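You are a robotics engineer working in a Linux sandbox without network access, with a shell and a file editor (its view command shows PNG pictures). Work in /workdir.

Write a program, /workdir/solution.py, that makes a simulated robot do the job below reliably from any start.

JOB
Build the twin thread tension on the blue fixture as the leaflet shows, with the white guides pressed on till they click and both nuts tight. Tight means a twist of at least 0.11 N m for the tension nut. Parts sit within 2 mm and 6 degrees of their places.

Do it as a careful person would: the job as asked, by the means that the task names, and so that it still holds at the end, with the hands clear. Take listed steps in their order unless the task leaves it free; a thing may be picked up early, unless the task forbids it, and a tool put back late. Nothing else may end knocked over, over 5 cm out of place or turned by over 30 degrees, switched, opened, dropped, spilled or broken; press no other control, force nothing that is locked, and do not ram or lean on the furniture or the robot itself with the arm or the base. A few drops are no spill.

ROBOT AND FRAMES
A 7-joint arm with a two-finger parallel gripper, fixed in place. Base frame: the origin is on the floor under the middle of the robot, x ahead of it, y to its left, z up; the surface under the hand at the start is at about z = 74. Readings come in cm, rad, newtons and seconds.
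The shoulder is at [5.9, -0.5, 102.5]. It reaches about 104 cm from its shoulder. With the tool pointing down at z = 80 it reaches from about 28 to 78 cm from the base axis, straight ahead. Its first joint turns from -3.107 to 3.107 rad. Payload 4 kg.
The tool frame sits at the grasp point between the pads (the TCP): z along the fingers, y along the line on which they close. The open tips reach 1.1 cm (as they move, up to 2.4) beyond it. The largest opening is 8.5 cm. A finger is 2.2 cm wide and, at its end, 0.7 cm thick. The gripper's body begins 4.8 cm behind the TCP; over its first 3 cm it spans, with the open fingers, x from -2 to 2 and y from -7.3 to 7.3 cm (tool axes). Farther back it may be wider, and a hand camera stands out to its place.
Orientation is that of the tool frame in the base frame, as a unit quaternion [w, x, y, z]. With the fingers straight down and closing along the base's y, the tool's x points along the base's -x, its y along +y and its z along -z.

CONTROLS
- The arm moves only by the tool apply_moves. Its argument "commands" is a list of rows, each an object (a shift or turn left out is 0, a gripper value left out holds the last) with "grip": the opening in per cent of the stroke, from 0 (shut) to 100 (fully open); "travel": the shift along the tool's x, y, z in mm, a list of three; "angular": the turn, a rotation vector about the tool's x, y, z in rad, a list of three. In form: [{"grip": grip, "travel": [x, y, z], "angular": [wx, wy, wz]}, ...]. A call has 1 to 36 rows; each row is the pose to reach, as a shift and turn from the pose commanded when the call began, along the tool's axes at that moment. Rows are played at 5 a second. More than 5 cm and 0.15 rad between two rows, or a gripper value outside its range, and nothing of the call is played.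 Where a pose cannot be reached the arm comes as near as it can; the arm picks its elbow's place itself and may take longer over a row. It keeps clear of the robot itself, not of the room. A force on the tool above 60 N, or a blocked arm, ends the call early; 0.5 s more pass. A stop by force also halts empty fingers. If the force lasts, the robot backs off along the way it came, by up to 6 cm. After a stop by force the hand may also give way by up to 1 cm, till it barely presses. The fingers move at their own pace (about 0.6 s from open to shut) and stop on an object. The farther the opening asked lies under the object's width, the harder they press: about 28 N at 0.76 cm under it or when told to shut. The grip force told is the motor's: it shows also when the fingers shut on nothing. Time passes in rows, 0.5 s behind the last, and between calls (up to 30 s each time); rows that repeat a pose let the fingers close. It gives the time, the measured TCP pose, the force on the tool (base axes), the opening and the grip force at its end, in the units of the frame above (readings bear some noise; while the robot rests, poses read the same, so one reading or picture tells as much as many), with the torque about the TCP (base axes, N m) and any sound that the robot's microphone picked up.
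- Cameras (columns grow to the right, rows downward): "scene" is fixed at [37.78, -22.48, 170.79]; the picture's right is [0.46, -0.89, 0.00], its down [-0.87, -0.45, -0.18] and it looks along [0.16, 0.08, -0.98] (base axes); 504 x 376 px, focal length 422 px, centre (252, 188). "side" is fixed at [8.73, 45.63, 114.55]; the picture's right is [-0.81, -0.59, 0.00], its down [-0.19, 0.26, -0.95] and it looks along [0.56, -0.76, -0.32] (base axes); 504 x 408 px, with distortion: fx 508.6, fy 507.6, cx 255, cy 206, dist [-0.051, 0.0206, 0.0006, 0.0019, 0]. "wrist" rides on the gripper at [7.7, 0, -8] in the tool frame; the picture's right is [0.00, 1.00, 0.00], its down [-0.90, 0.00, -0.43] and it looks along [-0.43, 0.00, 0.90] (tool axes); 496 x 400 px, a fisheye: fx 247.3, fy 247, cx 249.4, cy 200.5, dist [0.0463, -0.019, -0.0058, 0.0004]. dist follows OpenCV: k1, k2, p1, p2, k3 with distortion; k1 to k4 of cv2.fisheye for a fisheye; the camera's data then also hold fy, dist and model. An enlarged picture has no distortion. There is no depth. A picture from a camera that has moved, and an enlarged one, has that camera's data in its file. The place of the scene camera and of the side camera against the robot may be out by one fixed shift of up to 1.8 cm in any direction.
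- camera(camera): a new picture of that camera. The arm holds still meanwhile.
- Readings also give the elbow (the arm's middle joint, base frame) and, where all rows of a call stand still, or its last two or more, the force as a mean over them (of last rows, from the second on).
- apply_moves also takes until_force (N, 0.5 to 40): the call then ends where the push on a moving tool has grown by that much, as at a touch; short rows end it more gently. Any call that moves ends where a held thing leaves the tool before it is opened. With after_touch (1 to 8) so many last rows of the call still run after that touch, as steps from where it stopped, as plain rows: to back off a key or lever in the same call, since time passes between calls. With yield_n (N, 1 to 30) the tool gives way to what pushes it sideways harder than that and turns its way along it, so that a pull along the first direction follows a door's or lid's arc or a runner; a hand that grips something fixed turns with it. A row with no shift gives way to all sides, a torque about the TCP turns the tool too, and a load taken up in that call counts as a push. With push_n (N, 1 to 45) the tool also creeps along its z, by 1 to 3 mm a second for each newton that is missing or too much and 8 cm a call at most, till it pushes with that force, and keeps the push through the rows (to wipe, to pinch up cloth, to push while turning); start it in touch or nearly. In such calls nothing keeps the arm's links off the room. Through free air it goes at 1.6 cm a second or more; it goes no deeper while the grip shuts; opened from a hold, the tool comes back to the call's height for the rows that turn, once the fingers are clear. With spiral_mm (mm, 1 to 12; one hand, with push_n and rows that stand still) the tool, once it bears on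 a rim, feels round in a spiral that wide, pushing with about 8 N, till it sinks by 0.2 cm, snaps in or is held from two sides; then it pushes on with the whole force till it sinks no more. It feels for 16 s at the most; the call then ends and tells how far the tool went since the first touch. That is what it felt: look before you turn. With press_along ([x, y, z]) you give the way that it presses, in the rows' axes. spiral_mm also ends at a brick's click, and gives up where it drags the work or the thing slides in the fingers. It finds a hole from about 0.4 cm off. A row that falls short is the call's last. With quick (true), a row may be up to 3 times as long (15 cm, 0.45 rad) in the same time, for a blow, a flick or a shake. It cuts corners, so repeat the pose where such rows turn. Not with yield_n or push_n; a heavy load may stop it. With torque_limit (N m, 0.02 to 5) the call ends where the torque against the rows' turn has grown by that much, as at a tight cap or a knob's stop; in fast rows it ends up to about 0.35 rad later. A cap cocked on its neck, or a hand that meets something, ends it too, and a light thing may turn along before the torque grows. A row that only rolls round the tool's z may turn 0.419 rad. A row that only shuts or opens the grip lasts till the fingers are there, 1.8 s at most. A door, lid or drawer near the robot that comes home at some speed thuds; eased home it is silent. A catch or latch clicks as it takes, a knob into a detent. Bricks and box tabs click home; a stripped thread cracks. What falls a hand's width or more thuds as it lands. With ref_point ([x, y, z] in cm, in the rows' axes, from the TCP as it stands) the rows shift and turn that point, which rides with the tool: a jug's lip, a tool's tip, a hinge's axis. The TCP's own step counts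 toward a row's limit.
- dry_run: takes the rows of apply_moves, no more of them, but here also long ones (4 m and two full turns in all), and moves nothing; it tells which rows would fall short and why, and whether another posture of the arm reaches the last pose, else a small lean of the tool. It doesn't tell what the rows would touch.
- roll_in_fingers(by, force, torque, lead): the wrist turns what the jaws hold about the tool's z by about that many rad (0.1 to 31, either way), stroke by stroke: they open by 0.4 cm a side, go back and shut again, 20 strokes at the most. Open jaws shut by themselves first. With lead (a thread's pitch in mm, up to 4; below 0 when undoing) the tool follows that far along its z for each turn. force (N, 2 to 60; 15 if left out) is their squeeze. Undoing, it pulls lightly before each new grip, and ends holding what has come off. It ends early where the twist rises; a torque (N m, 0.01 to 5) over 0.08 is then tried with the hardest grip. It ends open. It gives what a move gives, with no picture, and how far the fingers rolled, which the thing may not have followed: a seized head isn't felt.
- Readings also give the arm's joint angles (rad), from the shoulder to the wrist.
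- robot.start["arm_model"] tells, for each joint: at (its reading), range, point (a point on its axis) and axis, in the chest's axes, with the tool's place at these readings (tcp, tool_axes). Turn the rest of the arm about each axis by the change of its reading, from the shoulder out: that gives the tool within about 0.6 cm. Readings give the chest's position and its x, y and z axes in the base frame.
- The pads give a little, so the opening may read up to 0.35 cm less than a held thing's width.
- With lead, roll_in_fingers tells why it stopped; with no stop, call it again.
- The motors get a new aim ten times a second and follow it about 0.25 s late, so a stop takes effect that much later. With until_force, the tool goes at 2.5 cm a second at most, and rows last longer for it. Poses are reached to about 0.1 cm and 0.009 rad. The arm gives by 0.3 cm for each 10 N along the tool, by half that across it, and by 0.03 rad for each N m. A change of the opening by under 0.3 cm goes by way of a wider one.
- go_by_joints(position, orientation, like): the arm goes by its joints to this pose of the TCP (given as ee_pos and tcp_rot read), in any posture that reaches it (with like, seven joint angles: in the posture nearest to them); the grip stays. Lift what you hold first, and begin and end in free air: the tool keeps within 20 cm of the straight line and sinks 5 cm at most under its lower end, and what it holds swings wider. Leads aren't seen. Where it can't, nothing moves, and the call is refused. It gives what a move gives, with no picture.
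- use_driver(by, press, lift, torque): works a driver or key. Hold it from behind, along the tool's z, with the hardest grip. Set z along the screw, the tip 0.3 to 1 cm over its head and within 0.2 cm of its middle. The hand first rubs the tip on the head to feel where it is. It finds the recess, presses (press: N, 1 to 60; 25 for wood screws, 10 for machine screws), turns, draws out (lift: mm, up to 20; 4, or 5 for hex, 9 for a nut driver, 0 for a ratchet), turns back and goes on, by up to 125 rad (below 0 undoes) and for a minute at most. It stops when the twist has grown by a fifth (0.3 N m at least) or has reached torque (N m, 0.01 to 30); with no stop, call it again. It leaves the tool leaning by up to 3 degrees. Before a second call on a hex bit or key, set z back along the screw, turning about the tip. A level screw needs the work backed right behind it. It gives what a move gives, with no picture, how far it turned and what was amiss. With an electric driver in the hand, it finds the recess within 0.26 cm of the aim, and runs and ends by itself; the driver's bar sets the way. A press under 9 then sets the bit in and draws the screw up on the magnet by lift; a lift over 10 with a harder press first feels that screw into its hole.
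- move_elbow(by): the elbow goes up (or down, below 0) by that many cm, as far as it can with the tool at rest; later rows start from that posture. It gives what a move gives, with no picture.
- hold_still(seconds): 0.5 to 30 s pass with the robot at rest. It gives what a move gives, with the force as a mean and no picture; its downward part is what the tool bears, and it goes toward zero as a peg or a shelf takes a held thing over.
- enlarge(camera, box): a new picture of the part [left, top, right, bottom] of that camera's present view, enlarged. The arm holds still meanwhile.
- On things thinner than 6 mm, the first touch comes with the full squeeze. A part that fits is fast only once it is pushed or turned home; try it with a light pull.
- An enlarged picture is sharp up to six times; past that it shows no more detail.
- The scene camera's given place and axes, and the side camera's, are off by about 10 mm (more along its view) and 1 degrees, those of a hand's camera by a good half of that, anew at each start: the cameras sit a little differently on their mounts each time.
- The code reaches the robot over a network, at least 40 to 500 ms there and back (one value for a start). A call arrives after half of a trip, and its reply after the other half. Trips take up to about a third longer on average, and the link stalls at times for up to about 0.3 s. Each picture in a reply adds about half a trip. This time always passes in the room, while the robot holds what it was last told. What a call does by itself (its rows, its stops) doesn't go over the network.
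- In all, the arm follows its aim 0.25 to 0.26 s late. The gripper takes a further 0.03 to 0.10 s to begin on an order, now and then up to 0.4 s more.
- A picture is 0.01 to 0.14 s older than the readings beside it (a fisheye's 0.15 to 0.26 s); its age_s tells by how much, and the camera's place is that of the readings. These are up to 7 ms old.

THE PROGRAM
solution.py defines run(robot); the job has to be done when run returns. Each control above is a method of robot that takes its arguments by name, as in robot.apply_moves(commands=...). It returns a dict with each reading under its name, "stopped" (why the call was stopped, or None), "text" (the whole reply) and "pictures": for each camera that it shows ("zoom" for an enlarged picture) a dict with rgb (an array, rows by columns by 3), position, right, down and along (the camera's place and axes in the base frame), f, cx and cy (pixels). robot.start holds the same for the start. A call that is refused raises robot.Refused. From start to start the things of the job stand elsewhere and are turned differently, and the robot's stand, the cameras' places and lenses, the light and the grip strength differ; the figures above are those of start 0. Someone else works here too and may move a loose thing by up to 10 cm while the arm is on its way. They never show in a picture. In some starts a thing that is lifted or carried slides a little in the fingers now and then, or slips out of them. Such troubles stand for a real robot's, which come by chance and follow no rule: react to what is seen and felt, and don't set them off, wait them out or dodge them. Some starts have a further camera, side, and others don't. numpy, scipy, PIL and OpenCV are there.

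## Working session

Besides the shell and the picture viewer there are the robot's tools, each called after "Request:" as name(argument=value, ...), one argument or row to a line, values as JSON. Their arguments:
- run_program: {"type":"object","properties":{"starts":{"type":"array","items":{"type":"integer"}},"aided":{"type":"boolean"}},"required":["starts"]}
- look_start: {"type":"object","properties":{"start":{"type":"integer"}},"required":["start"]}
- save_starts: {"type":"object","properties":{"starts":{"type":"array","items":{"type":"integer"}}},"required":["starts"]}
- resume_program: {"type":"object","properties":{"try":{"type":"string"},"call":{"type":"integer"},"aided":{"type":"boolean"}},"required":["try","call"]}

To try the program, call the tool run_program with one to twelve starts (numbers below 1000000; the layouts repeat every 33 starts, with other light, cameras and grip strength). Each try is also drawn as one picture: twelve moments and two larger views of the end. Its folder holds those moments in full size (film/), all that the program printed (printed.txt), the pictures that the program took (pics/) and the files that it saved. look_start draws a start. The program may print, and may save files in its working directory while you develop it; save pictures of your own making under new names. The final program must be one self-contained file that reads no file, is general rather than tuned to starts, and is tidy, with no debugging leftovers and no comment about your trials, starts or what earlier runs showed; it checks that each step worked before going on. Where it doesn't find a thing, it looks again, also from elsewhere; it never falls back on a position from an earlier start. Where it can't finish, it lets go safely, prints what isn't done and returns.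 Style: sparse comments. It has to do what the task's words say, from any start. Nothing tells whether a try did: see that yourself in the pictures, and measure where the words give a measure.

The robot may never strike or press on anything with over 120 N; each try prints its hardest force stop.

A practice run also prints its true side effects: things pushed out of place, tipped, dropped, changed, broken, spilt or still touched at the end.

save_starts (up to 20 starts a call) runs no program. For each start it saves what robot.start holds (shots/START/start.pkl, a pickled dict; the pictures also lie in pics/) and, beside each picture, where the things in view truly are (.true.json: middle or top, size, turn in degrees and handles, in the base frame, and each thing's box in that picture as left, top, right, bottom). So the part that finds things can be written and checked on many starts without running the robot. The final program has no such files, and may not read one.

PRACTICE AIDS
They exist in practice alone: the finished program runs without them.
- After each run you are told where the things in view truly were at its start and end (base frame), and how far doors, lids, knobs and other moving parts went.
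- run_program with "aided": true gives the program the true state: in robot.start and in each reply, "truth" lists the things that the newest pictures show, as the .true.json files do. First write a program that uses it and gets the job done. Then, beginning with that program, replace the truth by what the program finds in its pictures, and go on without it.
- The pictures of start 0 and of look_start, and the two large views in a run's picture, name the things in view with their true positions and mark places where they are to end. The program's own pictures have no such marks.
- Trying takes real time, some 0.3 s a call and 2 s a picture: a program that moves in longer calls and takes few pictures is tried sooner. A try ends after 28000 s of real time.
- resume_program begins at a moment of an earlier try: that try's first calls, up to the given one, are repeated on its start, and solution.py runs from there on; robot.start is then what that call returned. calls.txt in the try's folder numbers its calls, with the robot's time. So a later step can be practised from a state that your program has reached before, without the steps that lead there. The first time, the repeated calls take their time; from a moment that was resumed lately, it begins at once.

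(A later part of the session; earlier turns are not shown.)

```bash
cd /workdir && cat src/10_view.py src/15_const.py src/16_parts.py src/20_arm.py src/30_find.py
```

```text
"""Builds the twin thread tension. Lengths are in cm, angles in rad."""
import copy
import itertools
from dataclasses import dataclass
from typing import NamedTuple

import cv2
import numpy as np
from scipy.optimize import least_squares
from scipy.spatial.transform import Rotation

UP = np.array([0.0, 0.0, 1.0])
LEVEL = np.eye(3)[:2]


def turn(axis, angle):
    return Rotation.from_euler(axis, angle).as_matrix()


def pointing_down(yaw=0.0, lean=0.0):
    """Tool axes with the camera towards the robot; lean tips the fingers away from the camera."""
    return turn('z', yaw) @ turn('y', -lean) @ np.diag([-1.0, 1.0, -1.0])


def unit(v):
    return v / np.maximum(np.linalg.norm(v, axis=-1, keepdims=True), 1e-12)


def angle_between(axes, others):
    return Rotation.from_matrix(axes.T @ others).magnitude()


def at_height(point, z):
    return np.array([point[0], point[1], z], float)


def placed(pose, local):
    """Base-frame points of a thing standing at the pose (x, y, z, yaw)."""
    return pose[:3] + np.asarray(local, float) @ turn('z', pose[3]).T


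def relative(pose, points):
    return (points - pose[:3]) @ turn('z', pose[3])


class View:
    """A picture with its camera; mount is the hand camera's correction (shift, turn)."""

    def __init__(self, picture, mount=None):
        self.rgb = np.ascontiguousarray(picture['rgb'][..., :3]).astype(np.float32)
        axes = np.array([picture['right'], picture['down'], picture['along']], float).T
        self.given = np.array(picture['position'], float), Rotation.from_matrix(axes).as_matrix()
        self.focal = np.array([picture['f'], picture.get('fy', picture['f'])], float)
        self.centre = np.array([picture['cx'], picture['cy']], float) - 0.5
        self.fisheye = picture['dist'] if picture.get('model') == 'fisheye' else None
        self.remount(np.zeros(6) if mount is None else mount)

    def remount(self, mount):
        position, axes = self.given
        self.position = position + axes @ mount[:3]
        self.axes = axes @ Rotation.from_rotvec(mount[3:6]).as_matrix()
        return self

    def moved(self, position, axes, mount):
        other = copy.copy(self)
        other.given = position, axes
        return other.remount(mount)

    def project(self, points):
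        c = (np.asarray(points, float) - self.position) @ self.axes
        if self.fisheye is None:
            return c[..., :2] / np.maximum(c[..., 2:], 1e-3) * self.focal + self.centre
        off = np.maximum(np.linalg.norm(c[..., :2], axis=-1, keepdims=True), 1e-9)
        angle = np.minimum(np.arctan2(off, c[..., 2:]), 1.5)
        bent = angle * np.polyval(np.r_[self.fisheye[::-1], 1.0], angle ** 2)
        return c[..., :2] / off * bent * self.focal + self.centre

    def inside(self, uv, margin=1.0):
        h, w = self.rgb.shape[:2]
        ok = (uv[..., 0] > margin) & (uv[..., 0] < w - 1 - margin)
        ok &= (uv[..., 1] > margin) & (uv[..., 1] < h - 1 - margin)
        if self.fisheye is not None:
            ok &= np.linalg.norm(uv - self.centre, axis=-1) < 1.02 * self.focal[0]
        return ok

    def colours(self, points):
        uv = self.project(points)
        return sample(self.rgb, uv), self.inside(uv)


def sample(image, uv):
    flat = uv.reshape(-1, 2).astype(np.float32)
    count = len(flat)
    flat = np.pad(flat, ((0, -count % 512), (0, 0))).reshape(-1, 512, 2)
    got = cv2.remap(image, flat, None, cv2.INTER_LINEAR, borderMode=cv2.BORDER_REPLICATE)
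    return got.reshape(-1, *image.shape[2:])[:count].reshape(uv.shape[:-1] + image.shape[2:])


class Plan:
    """A level grid of points: rows run along x, columns along y."""

    def __init__(self, centre, half, step, yaw=0.0):
        self.centre, self.step, self.axes = np.array(centre, float), step, turn('z', yaw)
        self.half = np.round(np.broadcast_to(half, 2) / step).astype(int)
        self.shape = tuple(2 * self.half + 1)
        self.points = self.point(np.moveaxis(np.indices(self.shape), 0, -1))

    def point(self, cell):
        return self.centre + (np.asarray(cell) - self.half) * self.step @ self.axes[:, :2].T

    def cell(self, point):
        return (np.asarray(point) - self.centre) @ self.axes[:, :2] / self.step + self.half


def summits(score, plan, apart, least):
    """The (value, point) of a map's local maxima, best first."""
    size = 2 * int(apart / plan.step) + 1
    cells = np.argwhere((score >= cv2.dilate(score, np.ones((size, size), np.uint8))) & (score > least))
    return sorted(((score[tuple(cell)], plan.point(cell)) for cell in cells), key=lambda top: -top[0])


TABLE = 74.0
STROKE = 8.5
TIP = 2.44
BOARD, PEG, BLOCK, PLATE = 1.4, 2.4, 2.9, 3.4
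BOARD_HALF, PEG_PITCH = 8.4, 5.6
LEAFLET_HALF, LEAFLET_HEIGHT, LEAFLET_LEAN = 21.5, 30.0, 0.42
PINS = np.array([[-1.9, y, 4.17] for y in (-6.2, 0.0, 6.2)])
STUDS = np.array([[0.9, y, 7.54] for y in (-3.1, 3.1)])
PIN_END, STUD_END = 0.125, 0.2
CARRY = 12.0
SNUG, TIGHT = 0.14, 0.16


class Part(NamedTuple):
    """A round part. Its outline is rings (radius, height, side seen) and flanks (radius, height, radius, height)."""
    name: str
    radius: float
    height: float
    girth: float  # opening that the grip reads on it
    overlap: float  # how far the fingertips reach below its foot
    tint: tuple  # log brightness, blueness and redness against the table
    face: tuple  # radii between which its top shows that tint
    rings: tuple
    flanks: tuple = ()


ALL, NEAR, FAR = (0.0, np.pi), (0.0, 1.35), (np.pi, 1.35)
GUIDE = Part('guide', 0.65, 1.8, 1.27, -0.4, (0.35, -0.05, 0.0), (0.1, 0.4),
             ((0.5, 1.8, ALL), (0.635, 1.57, FAR), (0.635, 0.03, NEAR), (0.57, 0.88, NEAR)),
             ((0.63, 0.95, 0.63, 1.5), (0.65, 0.1, 0.65, 0.4)))
FELT = Part('felt washer', 1.03, 0.35, 2.04, 0.55, (-0.7, -1.25, 1.35), (0.5, 0.85),
            ((1.0, 0.35, ALL), (1.02, 0.02, NEAR), (0.335, 0.35, ALL)))
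DISC = Part('tension disc', 1.4, 0.33, 2.69, 0.55, (-0.05, 0.0, 0.0), (0.5, 0.9),
            ((1.4, 0.15, ALL), (0.335, 0.23, ALL)))
CUP = Part('spring cup', 0.97, 0.5, 1.9, 0.5, (-1.4, 0.08, -0.02), (0.5, 0.8),
           ((0.965, 0.5, FAR), (0.955, 0.03, NEAR), (0.34, 0.41, ALL)))
SPRING = Part('spring', 0.88, 1.4, 1.69, 0.5, (-0.35, -0.08, 0.03), (0.35, 0.58),
              ((0.62, 1.27, FAR), (0.82, 0.02, NEAR), (0.485, 1.19, ALL)), ((0.86, 0.07, 0.64, 1.22),))
WASHER = Part('stop washer', 0.84, 0.3, 1.62, 0.55, (-0.47, -1.22, 0.24), (0.48, 0.7),
              ((0.835, 0.3, ALL), (0.83, 0.0, NEAR), (0.335, 0.3, ALL)))
NUT = Part('nut', 1.09, 1.35, 2.07, 0.3, (0.34, -0.3, 0.04), (0.48, 0.78),
           ((0.9, 1.35, ALL), (1.085, 0.1, NEAR), (0.33, 1.35, ALL)), ((1.06, 0.1, 1.06, 1.2),))
WOOD = np.array([-0.15, -0.6, 0.22])
STACK = ((FELT, 0.0), (DISC, 0.35), (DISC, 0.68), (CUP, 1.0), (SPRING, 1.4), (WASHER, 2.8), (NUT, 3.1))


@dataclass(eq=False)
class Item:
    """A part with its foot and axis, in the base frame or, while held, in the tool frame."""
    part: Part
    foot: np.ndarray
    axis: np.ndarray
    pegged: bool = False

    @property
    def middle(self):
        return self.foot + self.axis * self.part.height / 2


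class Trouble(Exception):
    """A step did not work."""


class Slipped(Trouble):
    """The part has left the fingers."""


class Arm:
    """Moves the tool to poses in the base frame and takes the hand camera's pictures."""

    def __init__(self, robot):
        self.robot = robot
        self.mount = np.zeros(6)
        self.heard = ''
        self.held = None
        self.camera_poses = []
        self.note(robot.start)
        self.first_view = self.view(robot.start['pictures']['wrist'])
        self.side = -1.0 if self.reply['joint angles'][6] > 0 else 1.0
        model = robot.start['arm_model']
        shoulder, elbow, wrist = np.array(model['point'])[[1, 3, 5]]
        self.shoulder = shoulder + robot.start['chest position']
        self.span = np.linalg.norm(elbow - shoulder) + np.linalg.norm(wrist - elbow)
        self.hand = np.linalg.norm(wrist - model['tcp'])

    def note(self, reply):
        self.reply = reply
        self.position = np.array(reply['ee_pos'], float)
        self.axes = Rotation.from_quat(np.roll(reply['tcp_rot'], -1)).as_matrix()
        self.width = reply['grip_width']
        self.stopped = reply['stopped'] or ''
        self.heard += ''.join(line for line in reply['text'].splitlines() if line.startswith('heard'))
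        if self.held and self.width < self.held.part.girth - 0.3:
            name, self.held = self.held.part.name, None
            raise Slipped(f'the {name} slipped out of the fingers')

    def at(self, local):
        return self.position + self.axes @ local

    def bearing(self, point):
        return np.arctan2(point[1] - self.shoulder[1], point[0] - self.shoulder[0])

    def easy_yaw(self, point, extra=0.0):
        """A yaw that keeps the last joint off its limit and the camera on the robot's side."""
        return self.bearing(point) + (0.4 + extra) * self.side

    def reaches(self, position, axes):
        return np.linalg.norm(position - self.hand * axes[:, 2] - self.shoulder) < 0.955 * self.span

    def row(self, position, axes, width=None):
        row = {'travel': (10 * self.axes.T @ (position - self.position)).tolist(),
               'angular': Rotation.from_matrix(self.axes.T @ axes).as_rotvec().tolist()}
        if width is not None:
            row['grip'] = float(np.clip(width / STROKE * 100, 0, 100))
        return row

    def follow(self, legs, width=None, step=3.5, hold=0, **options):
        """Runs through (position, axes) legs; axes of None keep the orientation."""
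        poses, here, facing = [], self.position, self.axes
        for position, axes in legs:
            axes = facing if axes is None else axes
            swing = Rotation.from_matrix(facing.T @ axes).as_rotvec()
            count = int(max(np.linalg.norm(position - here) / step, np.linalg.norm(swing) / 0.13)) + 1
            for part in np.arange(1, count + 1) / count:
                poses.append((here + part * (position - here), facing @ Rotation.from_rotvec(part * swing).as_matrix()))
            here, facing = position, axes
        poses += poses[-1:] * hold
        for first in range(0, len(poses), 36):
            rows = [self.row(*pose, width) for pose in poses[first:first + 36]]
            self.note(self.robot.apply_moves(commands=rows, **options))
            if self.stopped:
                break

    def move(self, position, axes=None, **options):
        self.follow([(position, axes)], **options)

    def shift(self, by, **options):
        self.move(self.position + by, **options)

    def arrived(self, position, axes):
        return np.linalg.norm(position - self.position) < 1.5 and angle_between(axes, self.axes) < 0.08

    def feel(self, reach):
        """Feels round for a hole and presses down lightly."""
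        self.note(self.robot.apply_moves(commands=[{}] * 3, push_n=5, spiral_mm=10 * reach, press_along=(-self.axes[2]).tolist()))

    def screw(self, by, torque):
        """Turns the nut between the fingers; True once it resists with the torque."""
        self.note(self.robot.roll_in_fingers(by=by, torque=torque, lead=1.0))
        return 'rose to the torque' in self.stopped

    def unwind(self, position, axes):
        """Goes by the joints to a pose, with the elbow up and the wrist within its range."""
        like = [self.bearing(position), 0.5, 0.0, 1.4, 0.0, 1.25, -2.74 * self.side]
        quaternion = np.roll(Rotation.from_matrix(axes).as_quat(), 1)
        try:
            self.note(self.robot.go_by_joints(position=position.tolist(), orientation=quaternion.tolist(), like=like))
        except self.robot.Refused:
            self.move(position, axes)

    def grip(self, width, hold=0):
        self.note(self.robot.apply_moves(commands=[self.row(self.position, self.axes, width)] * (1 + hold)))

    def steer(self, local, target, tolerance):
        """Corrects until a point of the tool stands at the target; the joints stick and slip by about 1 mm."""
        for attempt in range(12):
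            error = target - self.at(local)
            if np.linalg.norm(error[:2]) < tolerance * (1 + 0.1 * attempt) and abs(error[2]) < 0.12:
                break
            self.shift(error * 0.85, hold=1, step=0.3, until_force=4)

    def view(self, picture):
        view = View(picture, self.mount)
        self.camera_poses.append(self.axes.T @ np.c_[view.given[0] - self.position, view.given[1]])
        mean = np.mean(self.camera_poses, axis=0)
        self.camera = mean[:, 0], Rotation.from_matrix(mean[:, 1:]).as_matrix()
        return view

    def rest(self):
        self.note(self.robot.hold_still(seconds=0.5))

    def look(self):
        self.rest()
        return self.view(self.robot.camera(camera='wrist')['pictures']['wrist'])

    def zoom(self, point, radius):
        """An enlarged view that shows a ball of this radius round the point."""
        self.rest()
        lens = self.first_view.moved(self.at(self.camera[0]), self.axes @ self.camera[1], self.mount)
        uv = lens.project(point + radius * np.array([[1, 0], [0, 1], [-1, 0], [0, -1]]) @ lens.axes[:, :2].T)
        middle, half = uv.mean(0), max(np.ptp(uv, axis=0).max() / 2, 40)
        size = np.array(lens.rgb.shape[1::-1])
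        box = np.r_[np.clip(middle - half, 0, size - 40), np.clip(middle + half, 40, size)].astype(int).tolist()
        return self.view(self.robot.enlarge(camera='wrist', box=box)['pictures']['zoom'])

    def zoom_in_hand(self, local, radius):
        """An enlarged view, placed in the tool frame."""
        return self.zoom(self.at(local), radius).moved(*self.camera, self.mount)


def tint(rgb):
    """Log brightness, blueness and redness."""
    logs = np.log(rgb + 8.0)
    return np.stack([logs.mean(-1), logs[..., 2] - logs[..., 0], logs[..., 0] - logs[..., 1]], -1)


def tints(rgb, valid):
    """The three tints against the table, which fills most of a wide view."""
    values = tint(rgb)
    plain = valid & (values[..., 0] > np.percentile(values[valid][:, 0], 35))
    return np.moveaxis(values - np.median(values[plain], axis=0), -1, 0)


def ramp(value, low, high):
    return np.clip((value - low) / (high - low), 0, 1)


def share(mask):
    return mask / mask.sum()


def weigh(layer, weights):
    return cv2.filter2D(layer.astype(np.float32), -1, weights.astype(np.float32), borderType=cv2.BORDER_CONSTANT)


def match(layers, plan, template, size, yaws):
    """Best (score, place, yaw) of a template, a function of local x and y that weighs each layer."""
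    reach = int(size / plan.step)
    cells = np.moveaxis(np.mgrid[-reach:reach + 1, -reach:reach + 1], 0, -1) * plan.step
    best = (-np.inf, None, None)
    for yaw in yaws:
        local = cells @ (plan.axes.T @ turn('z', yaw))[:2, :2]
        score = sum(map(weigh, layers, template(local[..., 0], local[..., 1])))
        cell = np.unravel_index(score.argmax(), score.shape)
        if score[cell] > best[0]:
            best = score[cell], plan.point(cell), yaw
    return best


def fixture_template(x, y):
    plate = (abs(x) < 3.0) & (abs(y) < 7.5)
    block = (abs(x) < 4.2) & (abs(y) < 9.3)
    around = (abs(x) < 7.0) & (abs(y) < 11.0) & ~block
    return share(block & ~plate) - 0.5 * share(plate) - 0.5 * share(around), share(plate) - share(around)


def find_fixture(view):
    """(score, pose) of the blue block with its dark plate; a pose is x, y, table height and yaw."""
    plan = Plan(at_height(view.position + [12, 0, 0], TABLE + BLOCK), (38, 58), 0.3)
    rgb, valid = view.colours(plan.points)
    light, blue, _ = tints(rgb, valid)
    layers = ramp(blue, 0.15, 0.4) * valid, ramp(-light, 0.3, 0.7) * valid * 0.5
    score, place, yaw = match(layers, plan, fixture_template, 12.5, np.radians(np.arange(-88, 92, 4)))
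    return score, np.r_[place[:2], TABLE, yaw]


def board_template(x, y):
    out = np.maximum(abs(x), abs(y)) - BOARD_HALF
    return [share(ramp(out, 0.1, -0.1) * (out > -1.2)) - share(ramp(out, -0.1, 0.1) * (out < 1.2))]


def find_boards(view, table):
    """(score, pose) of each wooden board that is wholly in view."""
    plan = Plan(at_height(view.position + [14, 0, 0], table + BOARD / 2), (32, 42), 0.2)
    rgb, valid = view.colours(plan.points)
    wood, boards = np.where(valid, ramp(-tints(rgb, valid)[1], 0.3, 0.55), 0.5), []
    for _ in range(2):
        yaw = match([wood], plan, board_template, 14, np.radians(np.arange(-45, 45, 5)))[2]
        score, place, yaw = match([wood], plan, board_template, 14, yaw + np.radians(np.arange(-3, 3.1, 1)))
        wood[np.linalg.norm(plan.points - place, axis=-1) < 11] = 0
        if score > 0.65:
            boards.append((score, np.r_[place[:2], table, yaw]))
    return boards


def leaflet_template(x, y):
    return [share(ramp(abs(x), 0.3, 0.0) * (abs(y) < LEAFLET_HALF))]


def find_leaflet(view, fixture):
    """(score, pose) of the white lower edge of the leaflet, which leans back behind the fixture."""
    plan = Plan(placed(fixture, [22, 0, 0]), (20, 42), 0.2, fixture[3])
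    rgb, valid = view.colours(plan.points)
    light = tints(rgb, valid)[0]
    front = np.max([np.roll(light, rows, 0) for rows in range(2, 10)], axis=0)
    edge = np.where(valid, ramp(np.roll(light, -2, 0) - front, 0.0, 0.2), 0.3)
    score, place, yaw = match([edge], plan, leaflet_template, 23, fixture[3] + np.radians(np.arange(-30, 31, 1)))
    return score, np.r_[place, yaw]
```

```bash
cd /workdir && cat src/32_outline.py src/35_calib.py src/40_bench.py
```

```text
def outline(part, axis, eye):
    """Points and tangents of the edges seen from the direction eye, relative to the part's foot."""
    front = unit(eye - axis * (eye @ axis) + 1e-6)
    side = np.cross(axis, front)
    points, tangents = [], []
    for radius, height, (middle, half) in part.rings:
        count = int(6 + 9 * half * radius ** 0.5)
        angle = middle + half * np.linspace(-1, 1, 2 * count + 1)[1::2, None]
        points.append(height * axis + radius * (np.cos(angle) * front + np.sin(angle) * side))
        tangents.append(np.cos(angle) * side - np.sin(angle) * front)
    for low_radius, low, high_radius, high in part.flanks:
        for sign in (-1, 1):
            start, end = low * axis + sign * low_radius * side, high * axis + sign * high_radius * side
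            count = int(1 + 8 * (high - low) * abs(eye @ front))
            points.append(start + (np.arange(count)[:, None] + 0.5) / count * (end - start))
            tangents.append(np.tile(unit(end - start), (count, 1)))
    return np.vstack(points), np.vstack(tangents)


class Edges:
    """The thin edges of a view, each with its doubled direction, at a rough and a fine blur."""

    def __init__(self, view, near):
        self.view = view
        self.scale = view.focal[0] / ((near - view.position) @ view.axes[:, 2])
        image = cv2.GaussianBlur(np.sqrt(view.rgb + 12), (0, 0), max(0.9, 0.016 * self.scale))
        gx, gy = cv2.Sobel(image, cv2.CV_32F, 1, 0), cv2.Sobel(image, cv2.CV_32F, 0, 1)
        doubled = np.dstack([(gx * gx - gy * gy).sum(-1), 2 * (gx * gy).sum(-1)])
        power = np.linalg.norm(doubled, axis=-1) + 1e-9
        across = 0.5 * np.arctan2(doubled[..., 1], doubled[..., 0])
        step = np.dstack([np.cos(across), np.sin(across)])
        pixels = np.dstack(np.indices(power.shape)[::-1])
        ridge = (power >= sample(power, pixels + step)) & (power > sample(power, pixels - step))
        thin = doubled * (ridge / (power + 0.15 + 12 * np.percentile(power, 30)))[..., None]
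        self.fields = {blur: cv2.GaussianBlur(thin, (0, 0), max(0.9, blur * self.scale)) * 2.5 * max(0.9, blur * self.scale)
                       for blur in (0.05, 0.02)}

    def score(self, part, feet, axis, blur=0.02):
        """How well the part's outline fits at each of the feet, from 0 to about 1."""
        middle = feet.mean(0)
        points, tangents = outline(part, axis, unit(self.view.position - middle))
        way = unit(self.view.project(middle + points + 0.01 * tangents) - self.view.project(middle + points))
        wanted = np.stack([way[:, 1] ** 2 - way[:, 0] ** 2, -2 * way[:, 0] * way[:, 1]], -1)
        uv = self.view.project(feet[:, None] + points)
        agree = np.clip((sample(self.fields[blur], uv) * wanted).sum(-1), -0.2, 1) * self.view.inside(uv)
        return agree.mean(-1)


def lattice(reach, step):
    ticks = np.arange(-round(reach / step), round(reach / step) + 1) * step
    return np.stack(np.meshgrid(ticks, ticks), -1).reshape(-1, 2)


def place_outline(edges, part, guess, axis, plane, reach):
    """Best (score, foot) within reach of the guess, shifting along the plane's two rows."""
    feet = guess + lattice(reach, 0.06) @ plane
    rough, best = edges.score(part, feet, axis, 0.05), (-1.0, guess)
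    for _ in range(3):
        foot = feet[rough.argmax()]
        rough[np.linalg.norm(feet - foot, axis=1) < 0.15] = -1
        near = foot + lattice(0.07, 0.01) @ plane
        fine = edges.score(part, near, axis)
        if fine.max() > best[0]:
            best = fine.max(), near[fine.argmax()]
    return best


def polish(seen, item, ways, reach):
    """Best (score, foot) over several views, climbing along the given ways from the item's foot."""
    def score(feet):
        return np.mean([edges.score(item.part, feet, item.axis) for edges in seen], axis=0)
    foot = item.foot
    for scale in (1.0, 0.3, 0.1):
        for way, far in zip(ways, reach):
            feet = foot + np.outer(np.linspace(-1, 1, 41) * max(far * scale, min(far, 0.06)), way)
            foot = feet[score(feet).argmax()]
    return score(foot[None])[0], foot


def face_tint(view, item):
    """Median tint of the ring round the part's hole."""
    angle = np.linspace(0, 2 * np.pi, 24, endpoint=False)[:, None]
    across = unit(np.cross(item.axis, view.position - item.foot))
    ring = np.cos(angle) * across + np.sin(angle) * np.cross(item.axis, across)
    points = item.foot + item.part.height * item.axis + np.multiply.outer(np.linspace(*item.part.face, 4), ring)
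    return np.median(tint(view.colours(points)[0]), axis=(0, 1))


def right_hue(view, item):
    return np.abs(face_tint(view, item) - item.part.tint)[1:].max() < 0.55


def pegs(board):
    return placed(board, [[i * PEG_PITCH, j * PEG_PITCH, PEG] for i in (-1, 0, 1) for j in (-1, 0, 1)])


def read_board(view, board):
    """The parts on a board's pegs, told apart by outline and by colour against the wood."""
    edges, items = Edges(view, board[:3]), []
    rgb, valid = view.colours(Plan(placed(board, [0, 0, BOARD]), 7.5, 0.3, board[3]).points)
    table = np.median(tint(rgb[valid]), axis=0) - WOOD
    for peg in pegs(board):
        best = (0.25, None)
        for part in (FELT, DISC, CUP, SPRING, WASHER, NUT):
            score, foot = place_outline(edges, part, peg, UP, LEVEL, 0.6)
            item = Item(part, foot, UP, pegged=True)
            score -= np.linalg.norm((face_tint(view, item) - table - part.tint) * [0.4, 1, 1])
            if score > best[0]:
                best = score, item
        if best[1]:
            items.append(best[1])
    return items


def peak(score):
    """Place of a map's highest value, to a fraction of a cell."""
    i, j = np.unravel_index(score[1:-1, 1:-1].argmax(), np.subtract(score.shape, 2))
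    near = score[i:i + 3, j:j + 3].astype(float)
    shift = [0.5 * (a - c) / min(a - 2 * b + c, -1e-9) for a, b, c in (near[:, 1], near[1])]
    return np.array([i + 1, j + 1]) + np.clip(shift, -1, 1), near[1, 1]


def find_tip(view, guess, radius, reach):
    """The flat round end of a pin or stud near the guess: (pixel, score), or None out of view."""
    plan = Plan(guess, reach + radius + 0.08, 0.01)
    rgb, valid = view.colours(plan.points)
    if not valid.all():
        return None
    grey = cv2.GaussianBlur(rgb.mean(-1), (0, 0), 1.0)
    gx, gy = cv2.Sobel(grey, cv2.CV_32F, 0, 1), cv2.Sobel(grey, cv2.CV_32F, 1, 0)
    slope = np.hypot(gx, gy) + 1e-6
    edge = slope / (slope + 20)
    size = int(radius * 100) + 6
    x, y = np.mgrid[-size:size + 1, -size:size + 1].astype(np.float32)
    away, angle, facing = np.hypot(x, y), np.arctan2(y, x), np.arctan2(gy, gx)
    ring = share(np.exp(-0.5 * (away - radius * 100) ** 2))
    score = cv2.filter2D(edge, -1, ring - 2 * share(away < radius * 100 - 4).astype(np.float32))
    for wave in (np.cos, np.sin):
        score += cv2.filter2D(edge * wave(2 * facing), -1, ring * wave(2 * angle))
    cell, best = peak(score[size:-size, size:-size])
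    return view.project(plan.point(cell + size)), best


def find_pins(view, fixture):
    """Rough pixels of the three bright pins in a row on the dark plate, or None."""
    plan = Plan(posts(fixture)[1], (2.8, 9.0), 0.04, fixture[3])
    rgb, valid = view.colours(plan.points)
    grey = np.log(rgb.mean(-1) + 20)
    ring = np.uint8(np.hypot(*np.mgrid[-13:14, -13:14]).round() == 13)
    dots = (cv2.GaussianBlur(grey, (0, 0), 2.5) - cv2.dilate(cv2.GaussianBlur(grey, (0, 0), 1.5), ring)) * valid
    spots = sorted(summits(dots, plan, 0.5, 0.08)[:10], key=lambda spot: plan.cell(spot[1])[1])
    best = (0.0, None)
    for trio in itertools.combinations(spots, 3):
        contrasts, (first, middle, last) = zip(*trio)
        even = np.linalg.norm(first + last - 2 * middle) < 0.8 and abs((last - first) @ plan.axes[:, 1] - 12.4) < 1.8
        if even and min(contrasts) > best[0]:
            best = min(contrasts), view.project([first, middle, last])
    return best[1]


def posts(fixture):
    """Tips of the three pins and two studs for a fixture pose (x, y, table height, yaw)."""
    return placed(fixture, np.vstack([PINS, STUDS]))


def adjust(sightings, mount, fixture):
    """Camera mount and fixture pose that best explain (view, post, pixel) sightings, and the misfit."""
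    def misfit(x):
        tips = posts(x[6:])
        errors = [(view.remount(x[:6]).project(tips[post]) - pixel) / view.focal * np.linalg.norm(tips[post] - view.position)
                  for view, post, pixel in sightings]
        return np.r_[np.ravel(errors), x[:3] * 0.01, x[3:6] * 0.6]
    fit = least_squares(misfit, np.r_[mount, fixture], loss='soft_l1', f_scale=0.015)
    return fit.x[:6], fit.x[6:], np.median(np.abs(misfit(fit.x)[:-6]))


def sight_posts(views, mount, fixture, reach):
    sightings = []
    for view in views:
        for post, tip in enumerate(posts(fixture)):
            found = find_tip(view.remount(mount), tip, PIN_END if post < 3 else STUD_END, reach)
            if found and found[1] > 0.25:
                sightings.append((view, post, found[0]))
    return sightings


def sight_pins(views, mount, fixture):
    found = [(view, find_pins(view.remount(mount), fixture)) for view in views]
    return [(view, post, pixel) for view, pixels in found if pixels is not None for post, pixel in enumerate(pixels)]


def refine(views, mount, fixture):
    for reach in (0.2, 0.08):
        sightings = sight_posts(views, mount, fixture, reach)
        if len(sightings) < 2 * len(views):
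            raise Trouble('the pins and studs of the fixture do not show')
        mount, fixture, misfit = adjust(sightings, mount, fixture)
    return mount, fixture, misfit


FIXTURE_BOXES = [((0, 0, 0), (4.0, 9.15, BLOCK)), ((0, 0, 0), (3.0, 7.5, PLATE)), ((0, 0, 0), (1.3, 11.6, 0.6))]
FIXTURE_FITTINGS = [((1.45, y, 0), (1.0, 1.15, 4.5)) for y in (-8.15, 8.15)] + [((0, y, 0), (0.5, 0.5, 1.2)) for y in (-10.4, 10.4)]


def block_points(x, y, z, step):
    ticks = [np.linspace(low, high, int((high - low) / step) + 2) for low, high in (x, y, z)]
    return np.stack(np.meshgrid(*ticks), -1).reshape(-1, 3)


def hand_points(opening):
    """Points of the fingers, the gripper's body, the wrist and the camera, in the tool frame."""
    gap = opening / 2
    half = np.vstack([block_points((-1.1, 1.1), (gap, gap + 0.75), (1.9, TIP), 0.3),
                      block_points((-1.1, 1.1), (gap, gap + 1.6), (-1.5, 1.9), 0.6),
                      block_points((-2.0, 2.0), (gap, gap + 4.0), (-4.8, -1.5), 1.2),
                      block_points((-3.0, 3.0), (0.0, 7.5), (-8.0, -4.8), 2.5),
                      block_points((-5.5, 5.5), (0.0, 5.5), (-32.0, -8.0), 6.0),
                      block_points((5.0, 11.0), (0.0, 3.5), (-12.0, -6.0), 3.0)])
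    return np.vstack([half, half * [1, -1, 1]])


class Bench:
    """What is known of the things on the table."""

    def __init__(self, fixture):
        self.fixture, self.table = fixture, fixture[2]
        self.posts = posts(fixture)
        self.leaflet = None
        self.boards, self.pegs, self.items, self.fitted = [], [], [], []

    def stock(self, part):
        return [item for item in self.items if item.part is part]

    def note_board(self, board, items):
        """Records a board in place of an earlier sighting of it."""
        def apart(pose, point):
            return abs(relative(pose, point)[:2]).max() > BOARD_HALF
        for old in [old for old in self.boards if np.linalg.norm((old - board)[:2]) < 14]:
            self.boards = [other for other in self.boards if other is not old]
            self.items = [item for item in self.items if apart(old, item.foot) or not item.pegged]
            if np.linalg.norm((old - board)[:2]) > 1:
                self.pegs = [peg for peg in self.pegs if apart(old, peg)]
        self.boards.append(board)
        self.pegs += [item.foot for item in items]
        self.items += items

    def floors(self):
        """Boxes (pose, half sizes and height) that a part may rest on."""
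        boxes = [(np.r_[placed(self.fixture, at), self.fixture[3]], size) for at, size in FIXTURE_BOXES]
        return boxes + [(board, (BOARD_HALF, BOARD_HALF, BOARD)) for board in self.boards]

    def ground(self, point):
        under = [size[2] for pose, size in self.floors() if (abs(relative(pose, point)[:2]) < size[:2]).all()]
        return self.table + max(under, default=0.0)

    def pillars(self, but=None):
        """Upright things as (top, radius)."""
        things = [(post, 0.3) for post in self.posts] + [(peg + 0.8 * UP, 0.5) for peg in self.pegs]
        for item in self.items + self.fitted:
            if item is not but:
                lying = abs(item.axis[2]) < 0.7
                rise = item.part.radius if lying else item.part.height / 2
                things.append((item.middle + rise * UP, item.part.radius + 0.4 * lying))
        return things

    def clearance(self, points, but=None):
        """How far the points stay from all that stands on the table."""
        fittings = [(np.r_[placed(self.fixture, at), self.fixture[3]], size) for at, size in FIXTURE_FITTINGS]
        gaps = [np.inf]
        for pose, size in self.floors() + fittings:
            local = relative(pose, points)
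            gaps.append(np.max([abs(local[:, 0]) - size[0], abs(local[:, 1]) - size[1], 3 * (local[:, 2] - size[2])], axis=0).min())
        for top, radius in self.pillars(but):
            gaps.append(np.maximum(np.hypot(*(points - top)[:, :2].T) - radius, points[:, 2] - top[2]).min())
        if self.leaflet is not None:
            x, y, z = relative(self.leaflet, points).T
            front = z * np.sin(LEAFLET_LEAN) - x * np.cos(LEAFLET_LEAN)
            gaps.append((np.max([front, abs(y) - LEAFLET_HALF - 0.5, z - LEAFLET_HEIGHT], axis=0) - 0.05 * z).min())
        return min(gaps)

    def open_view(self, view, points):
        """Which points neither the leaflet nor the open fingers hide in a wide view."""
        uv = view.project(points)
        across, down = np.moveaxis((uv - view.centre) / view.focal, -1, 0)
        free = view.inside(uv, 6) & (down < 0.5) & ((down < 0.07) | (abs(across) < 0.22))
        if self.leaflet is not None:
            eye, ends = relative(self.leaflet, view.position), relative(self.leaflet, points)
            normal = np.array([np.cos(LEAFLET_LEAN), 0, -np.sin(LEAFLET_LEAN)])
            hit = eye + (ends - eye) * ((-eye @ normal) / np.maximum((ends - eye) @ normal, 1e-6))[..., None]
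            free &= (hit[..., 2] < -0.5) | (abs(hit[..., 1]) > LEAFLET_HALF + 0.7)
        return free

    def spots(self, view, part):
        """Places where a wide view shows something of the part's size and colour that is not yet known."""
        plan = Plan(at_height(view.position + [12, 0, 0], self.table + part.height * 0.7), (30, 36), 0.15)
        rgb, valid = view.colours(plan.points)
        colour = cv2.GaussianBlur(np.stack(tints(rgb, valid), -1), (0, 0), 0.3 * part.radius / plan.step)
        angles = np.arange(12) * np.pi / 6
        ring = np.round((part.radius + 0.9) / plan.step * np.c_[np.cos(angles), np.sin(angles)]).astype(int)
        odd = np.sort([np.linalg.norm(colour - np.roll(colour, shift, (0, 1)), axis=-1) for shift in ring], axis=0)[2]
        alike = np.exp(-0.5 * (((colour - part.tint) / [0.25, 0.2, 0.2]) ** 2).sum(-1))
        score = np.minimum(odd, 0.4) * alike * self.open_view(view, plan.points)
        known = [(item.middle, item.part.radius + 0.5) for item in self.items + self.fitted]
        known += [(placed(self.fixture, at) + size[2] * UP, 1.2 * size[0] + 0.2) for at, size in FIXTURE_FITTINGS]
        known += [(post - low * UP, 0.5) for post in self.posts[3:] for low in (0, 1, 2)]
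        return [point for _, point in summits(score.astype(np.float32), plan, 1.0, 0.04)
                if all(np.linalg.norm(np.cross(unit(point - view.position), at - view.position)) > radius for at, radius in known)]

    def identify(self, view, part, spot):
        """(score, item) for the part standing on whatever lies under the spot."""
        edges, ray, best = Edges(view, spot), spot - view.position, (0.0, None)
        for level in self.table + np.array([0.0, BOARD, BLOCK, PLATE]):
            guess = at_height(spot + ray * (level + part.height * 0.7 - spot[2]) / ray[2], level)
            if any(abs(self.ground(guess + np.r_[near, 0]) - level) < 0.1 for near in lattice(0.8, 0.8)):
                score, foot = place_outline(edges, part, guess, UP, LEVEL, 1.2)
                score -= 0.1 * (abs(self.ground(foot) - level) > 0.1)
                item = Item(part, foot, UP)
                if score > best[0] and right_hue(view, item):
                    best = score, item
        return best
```

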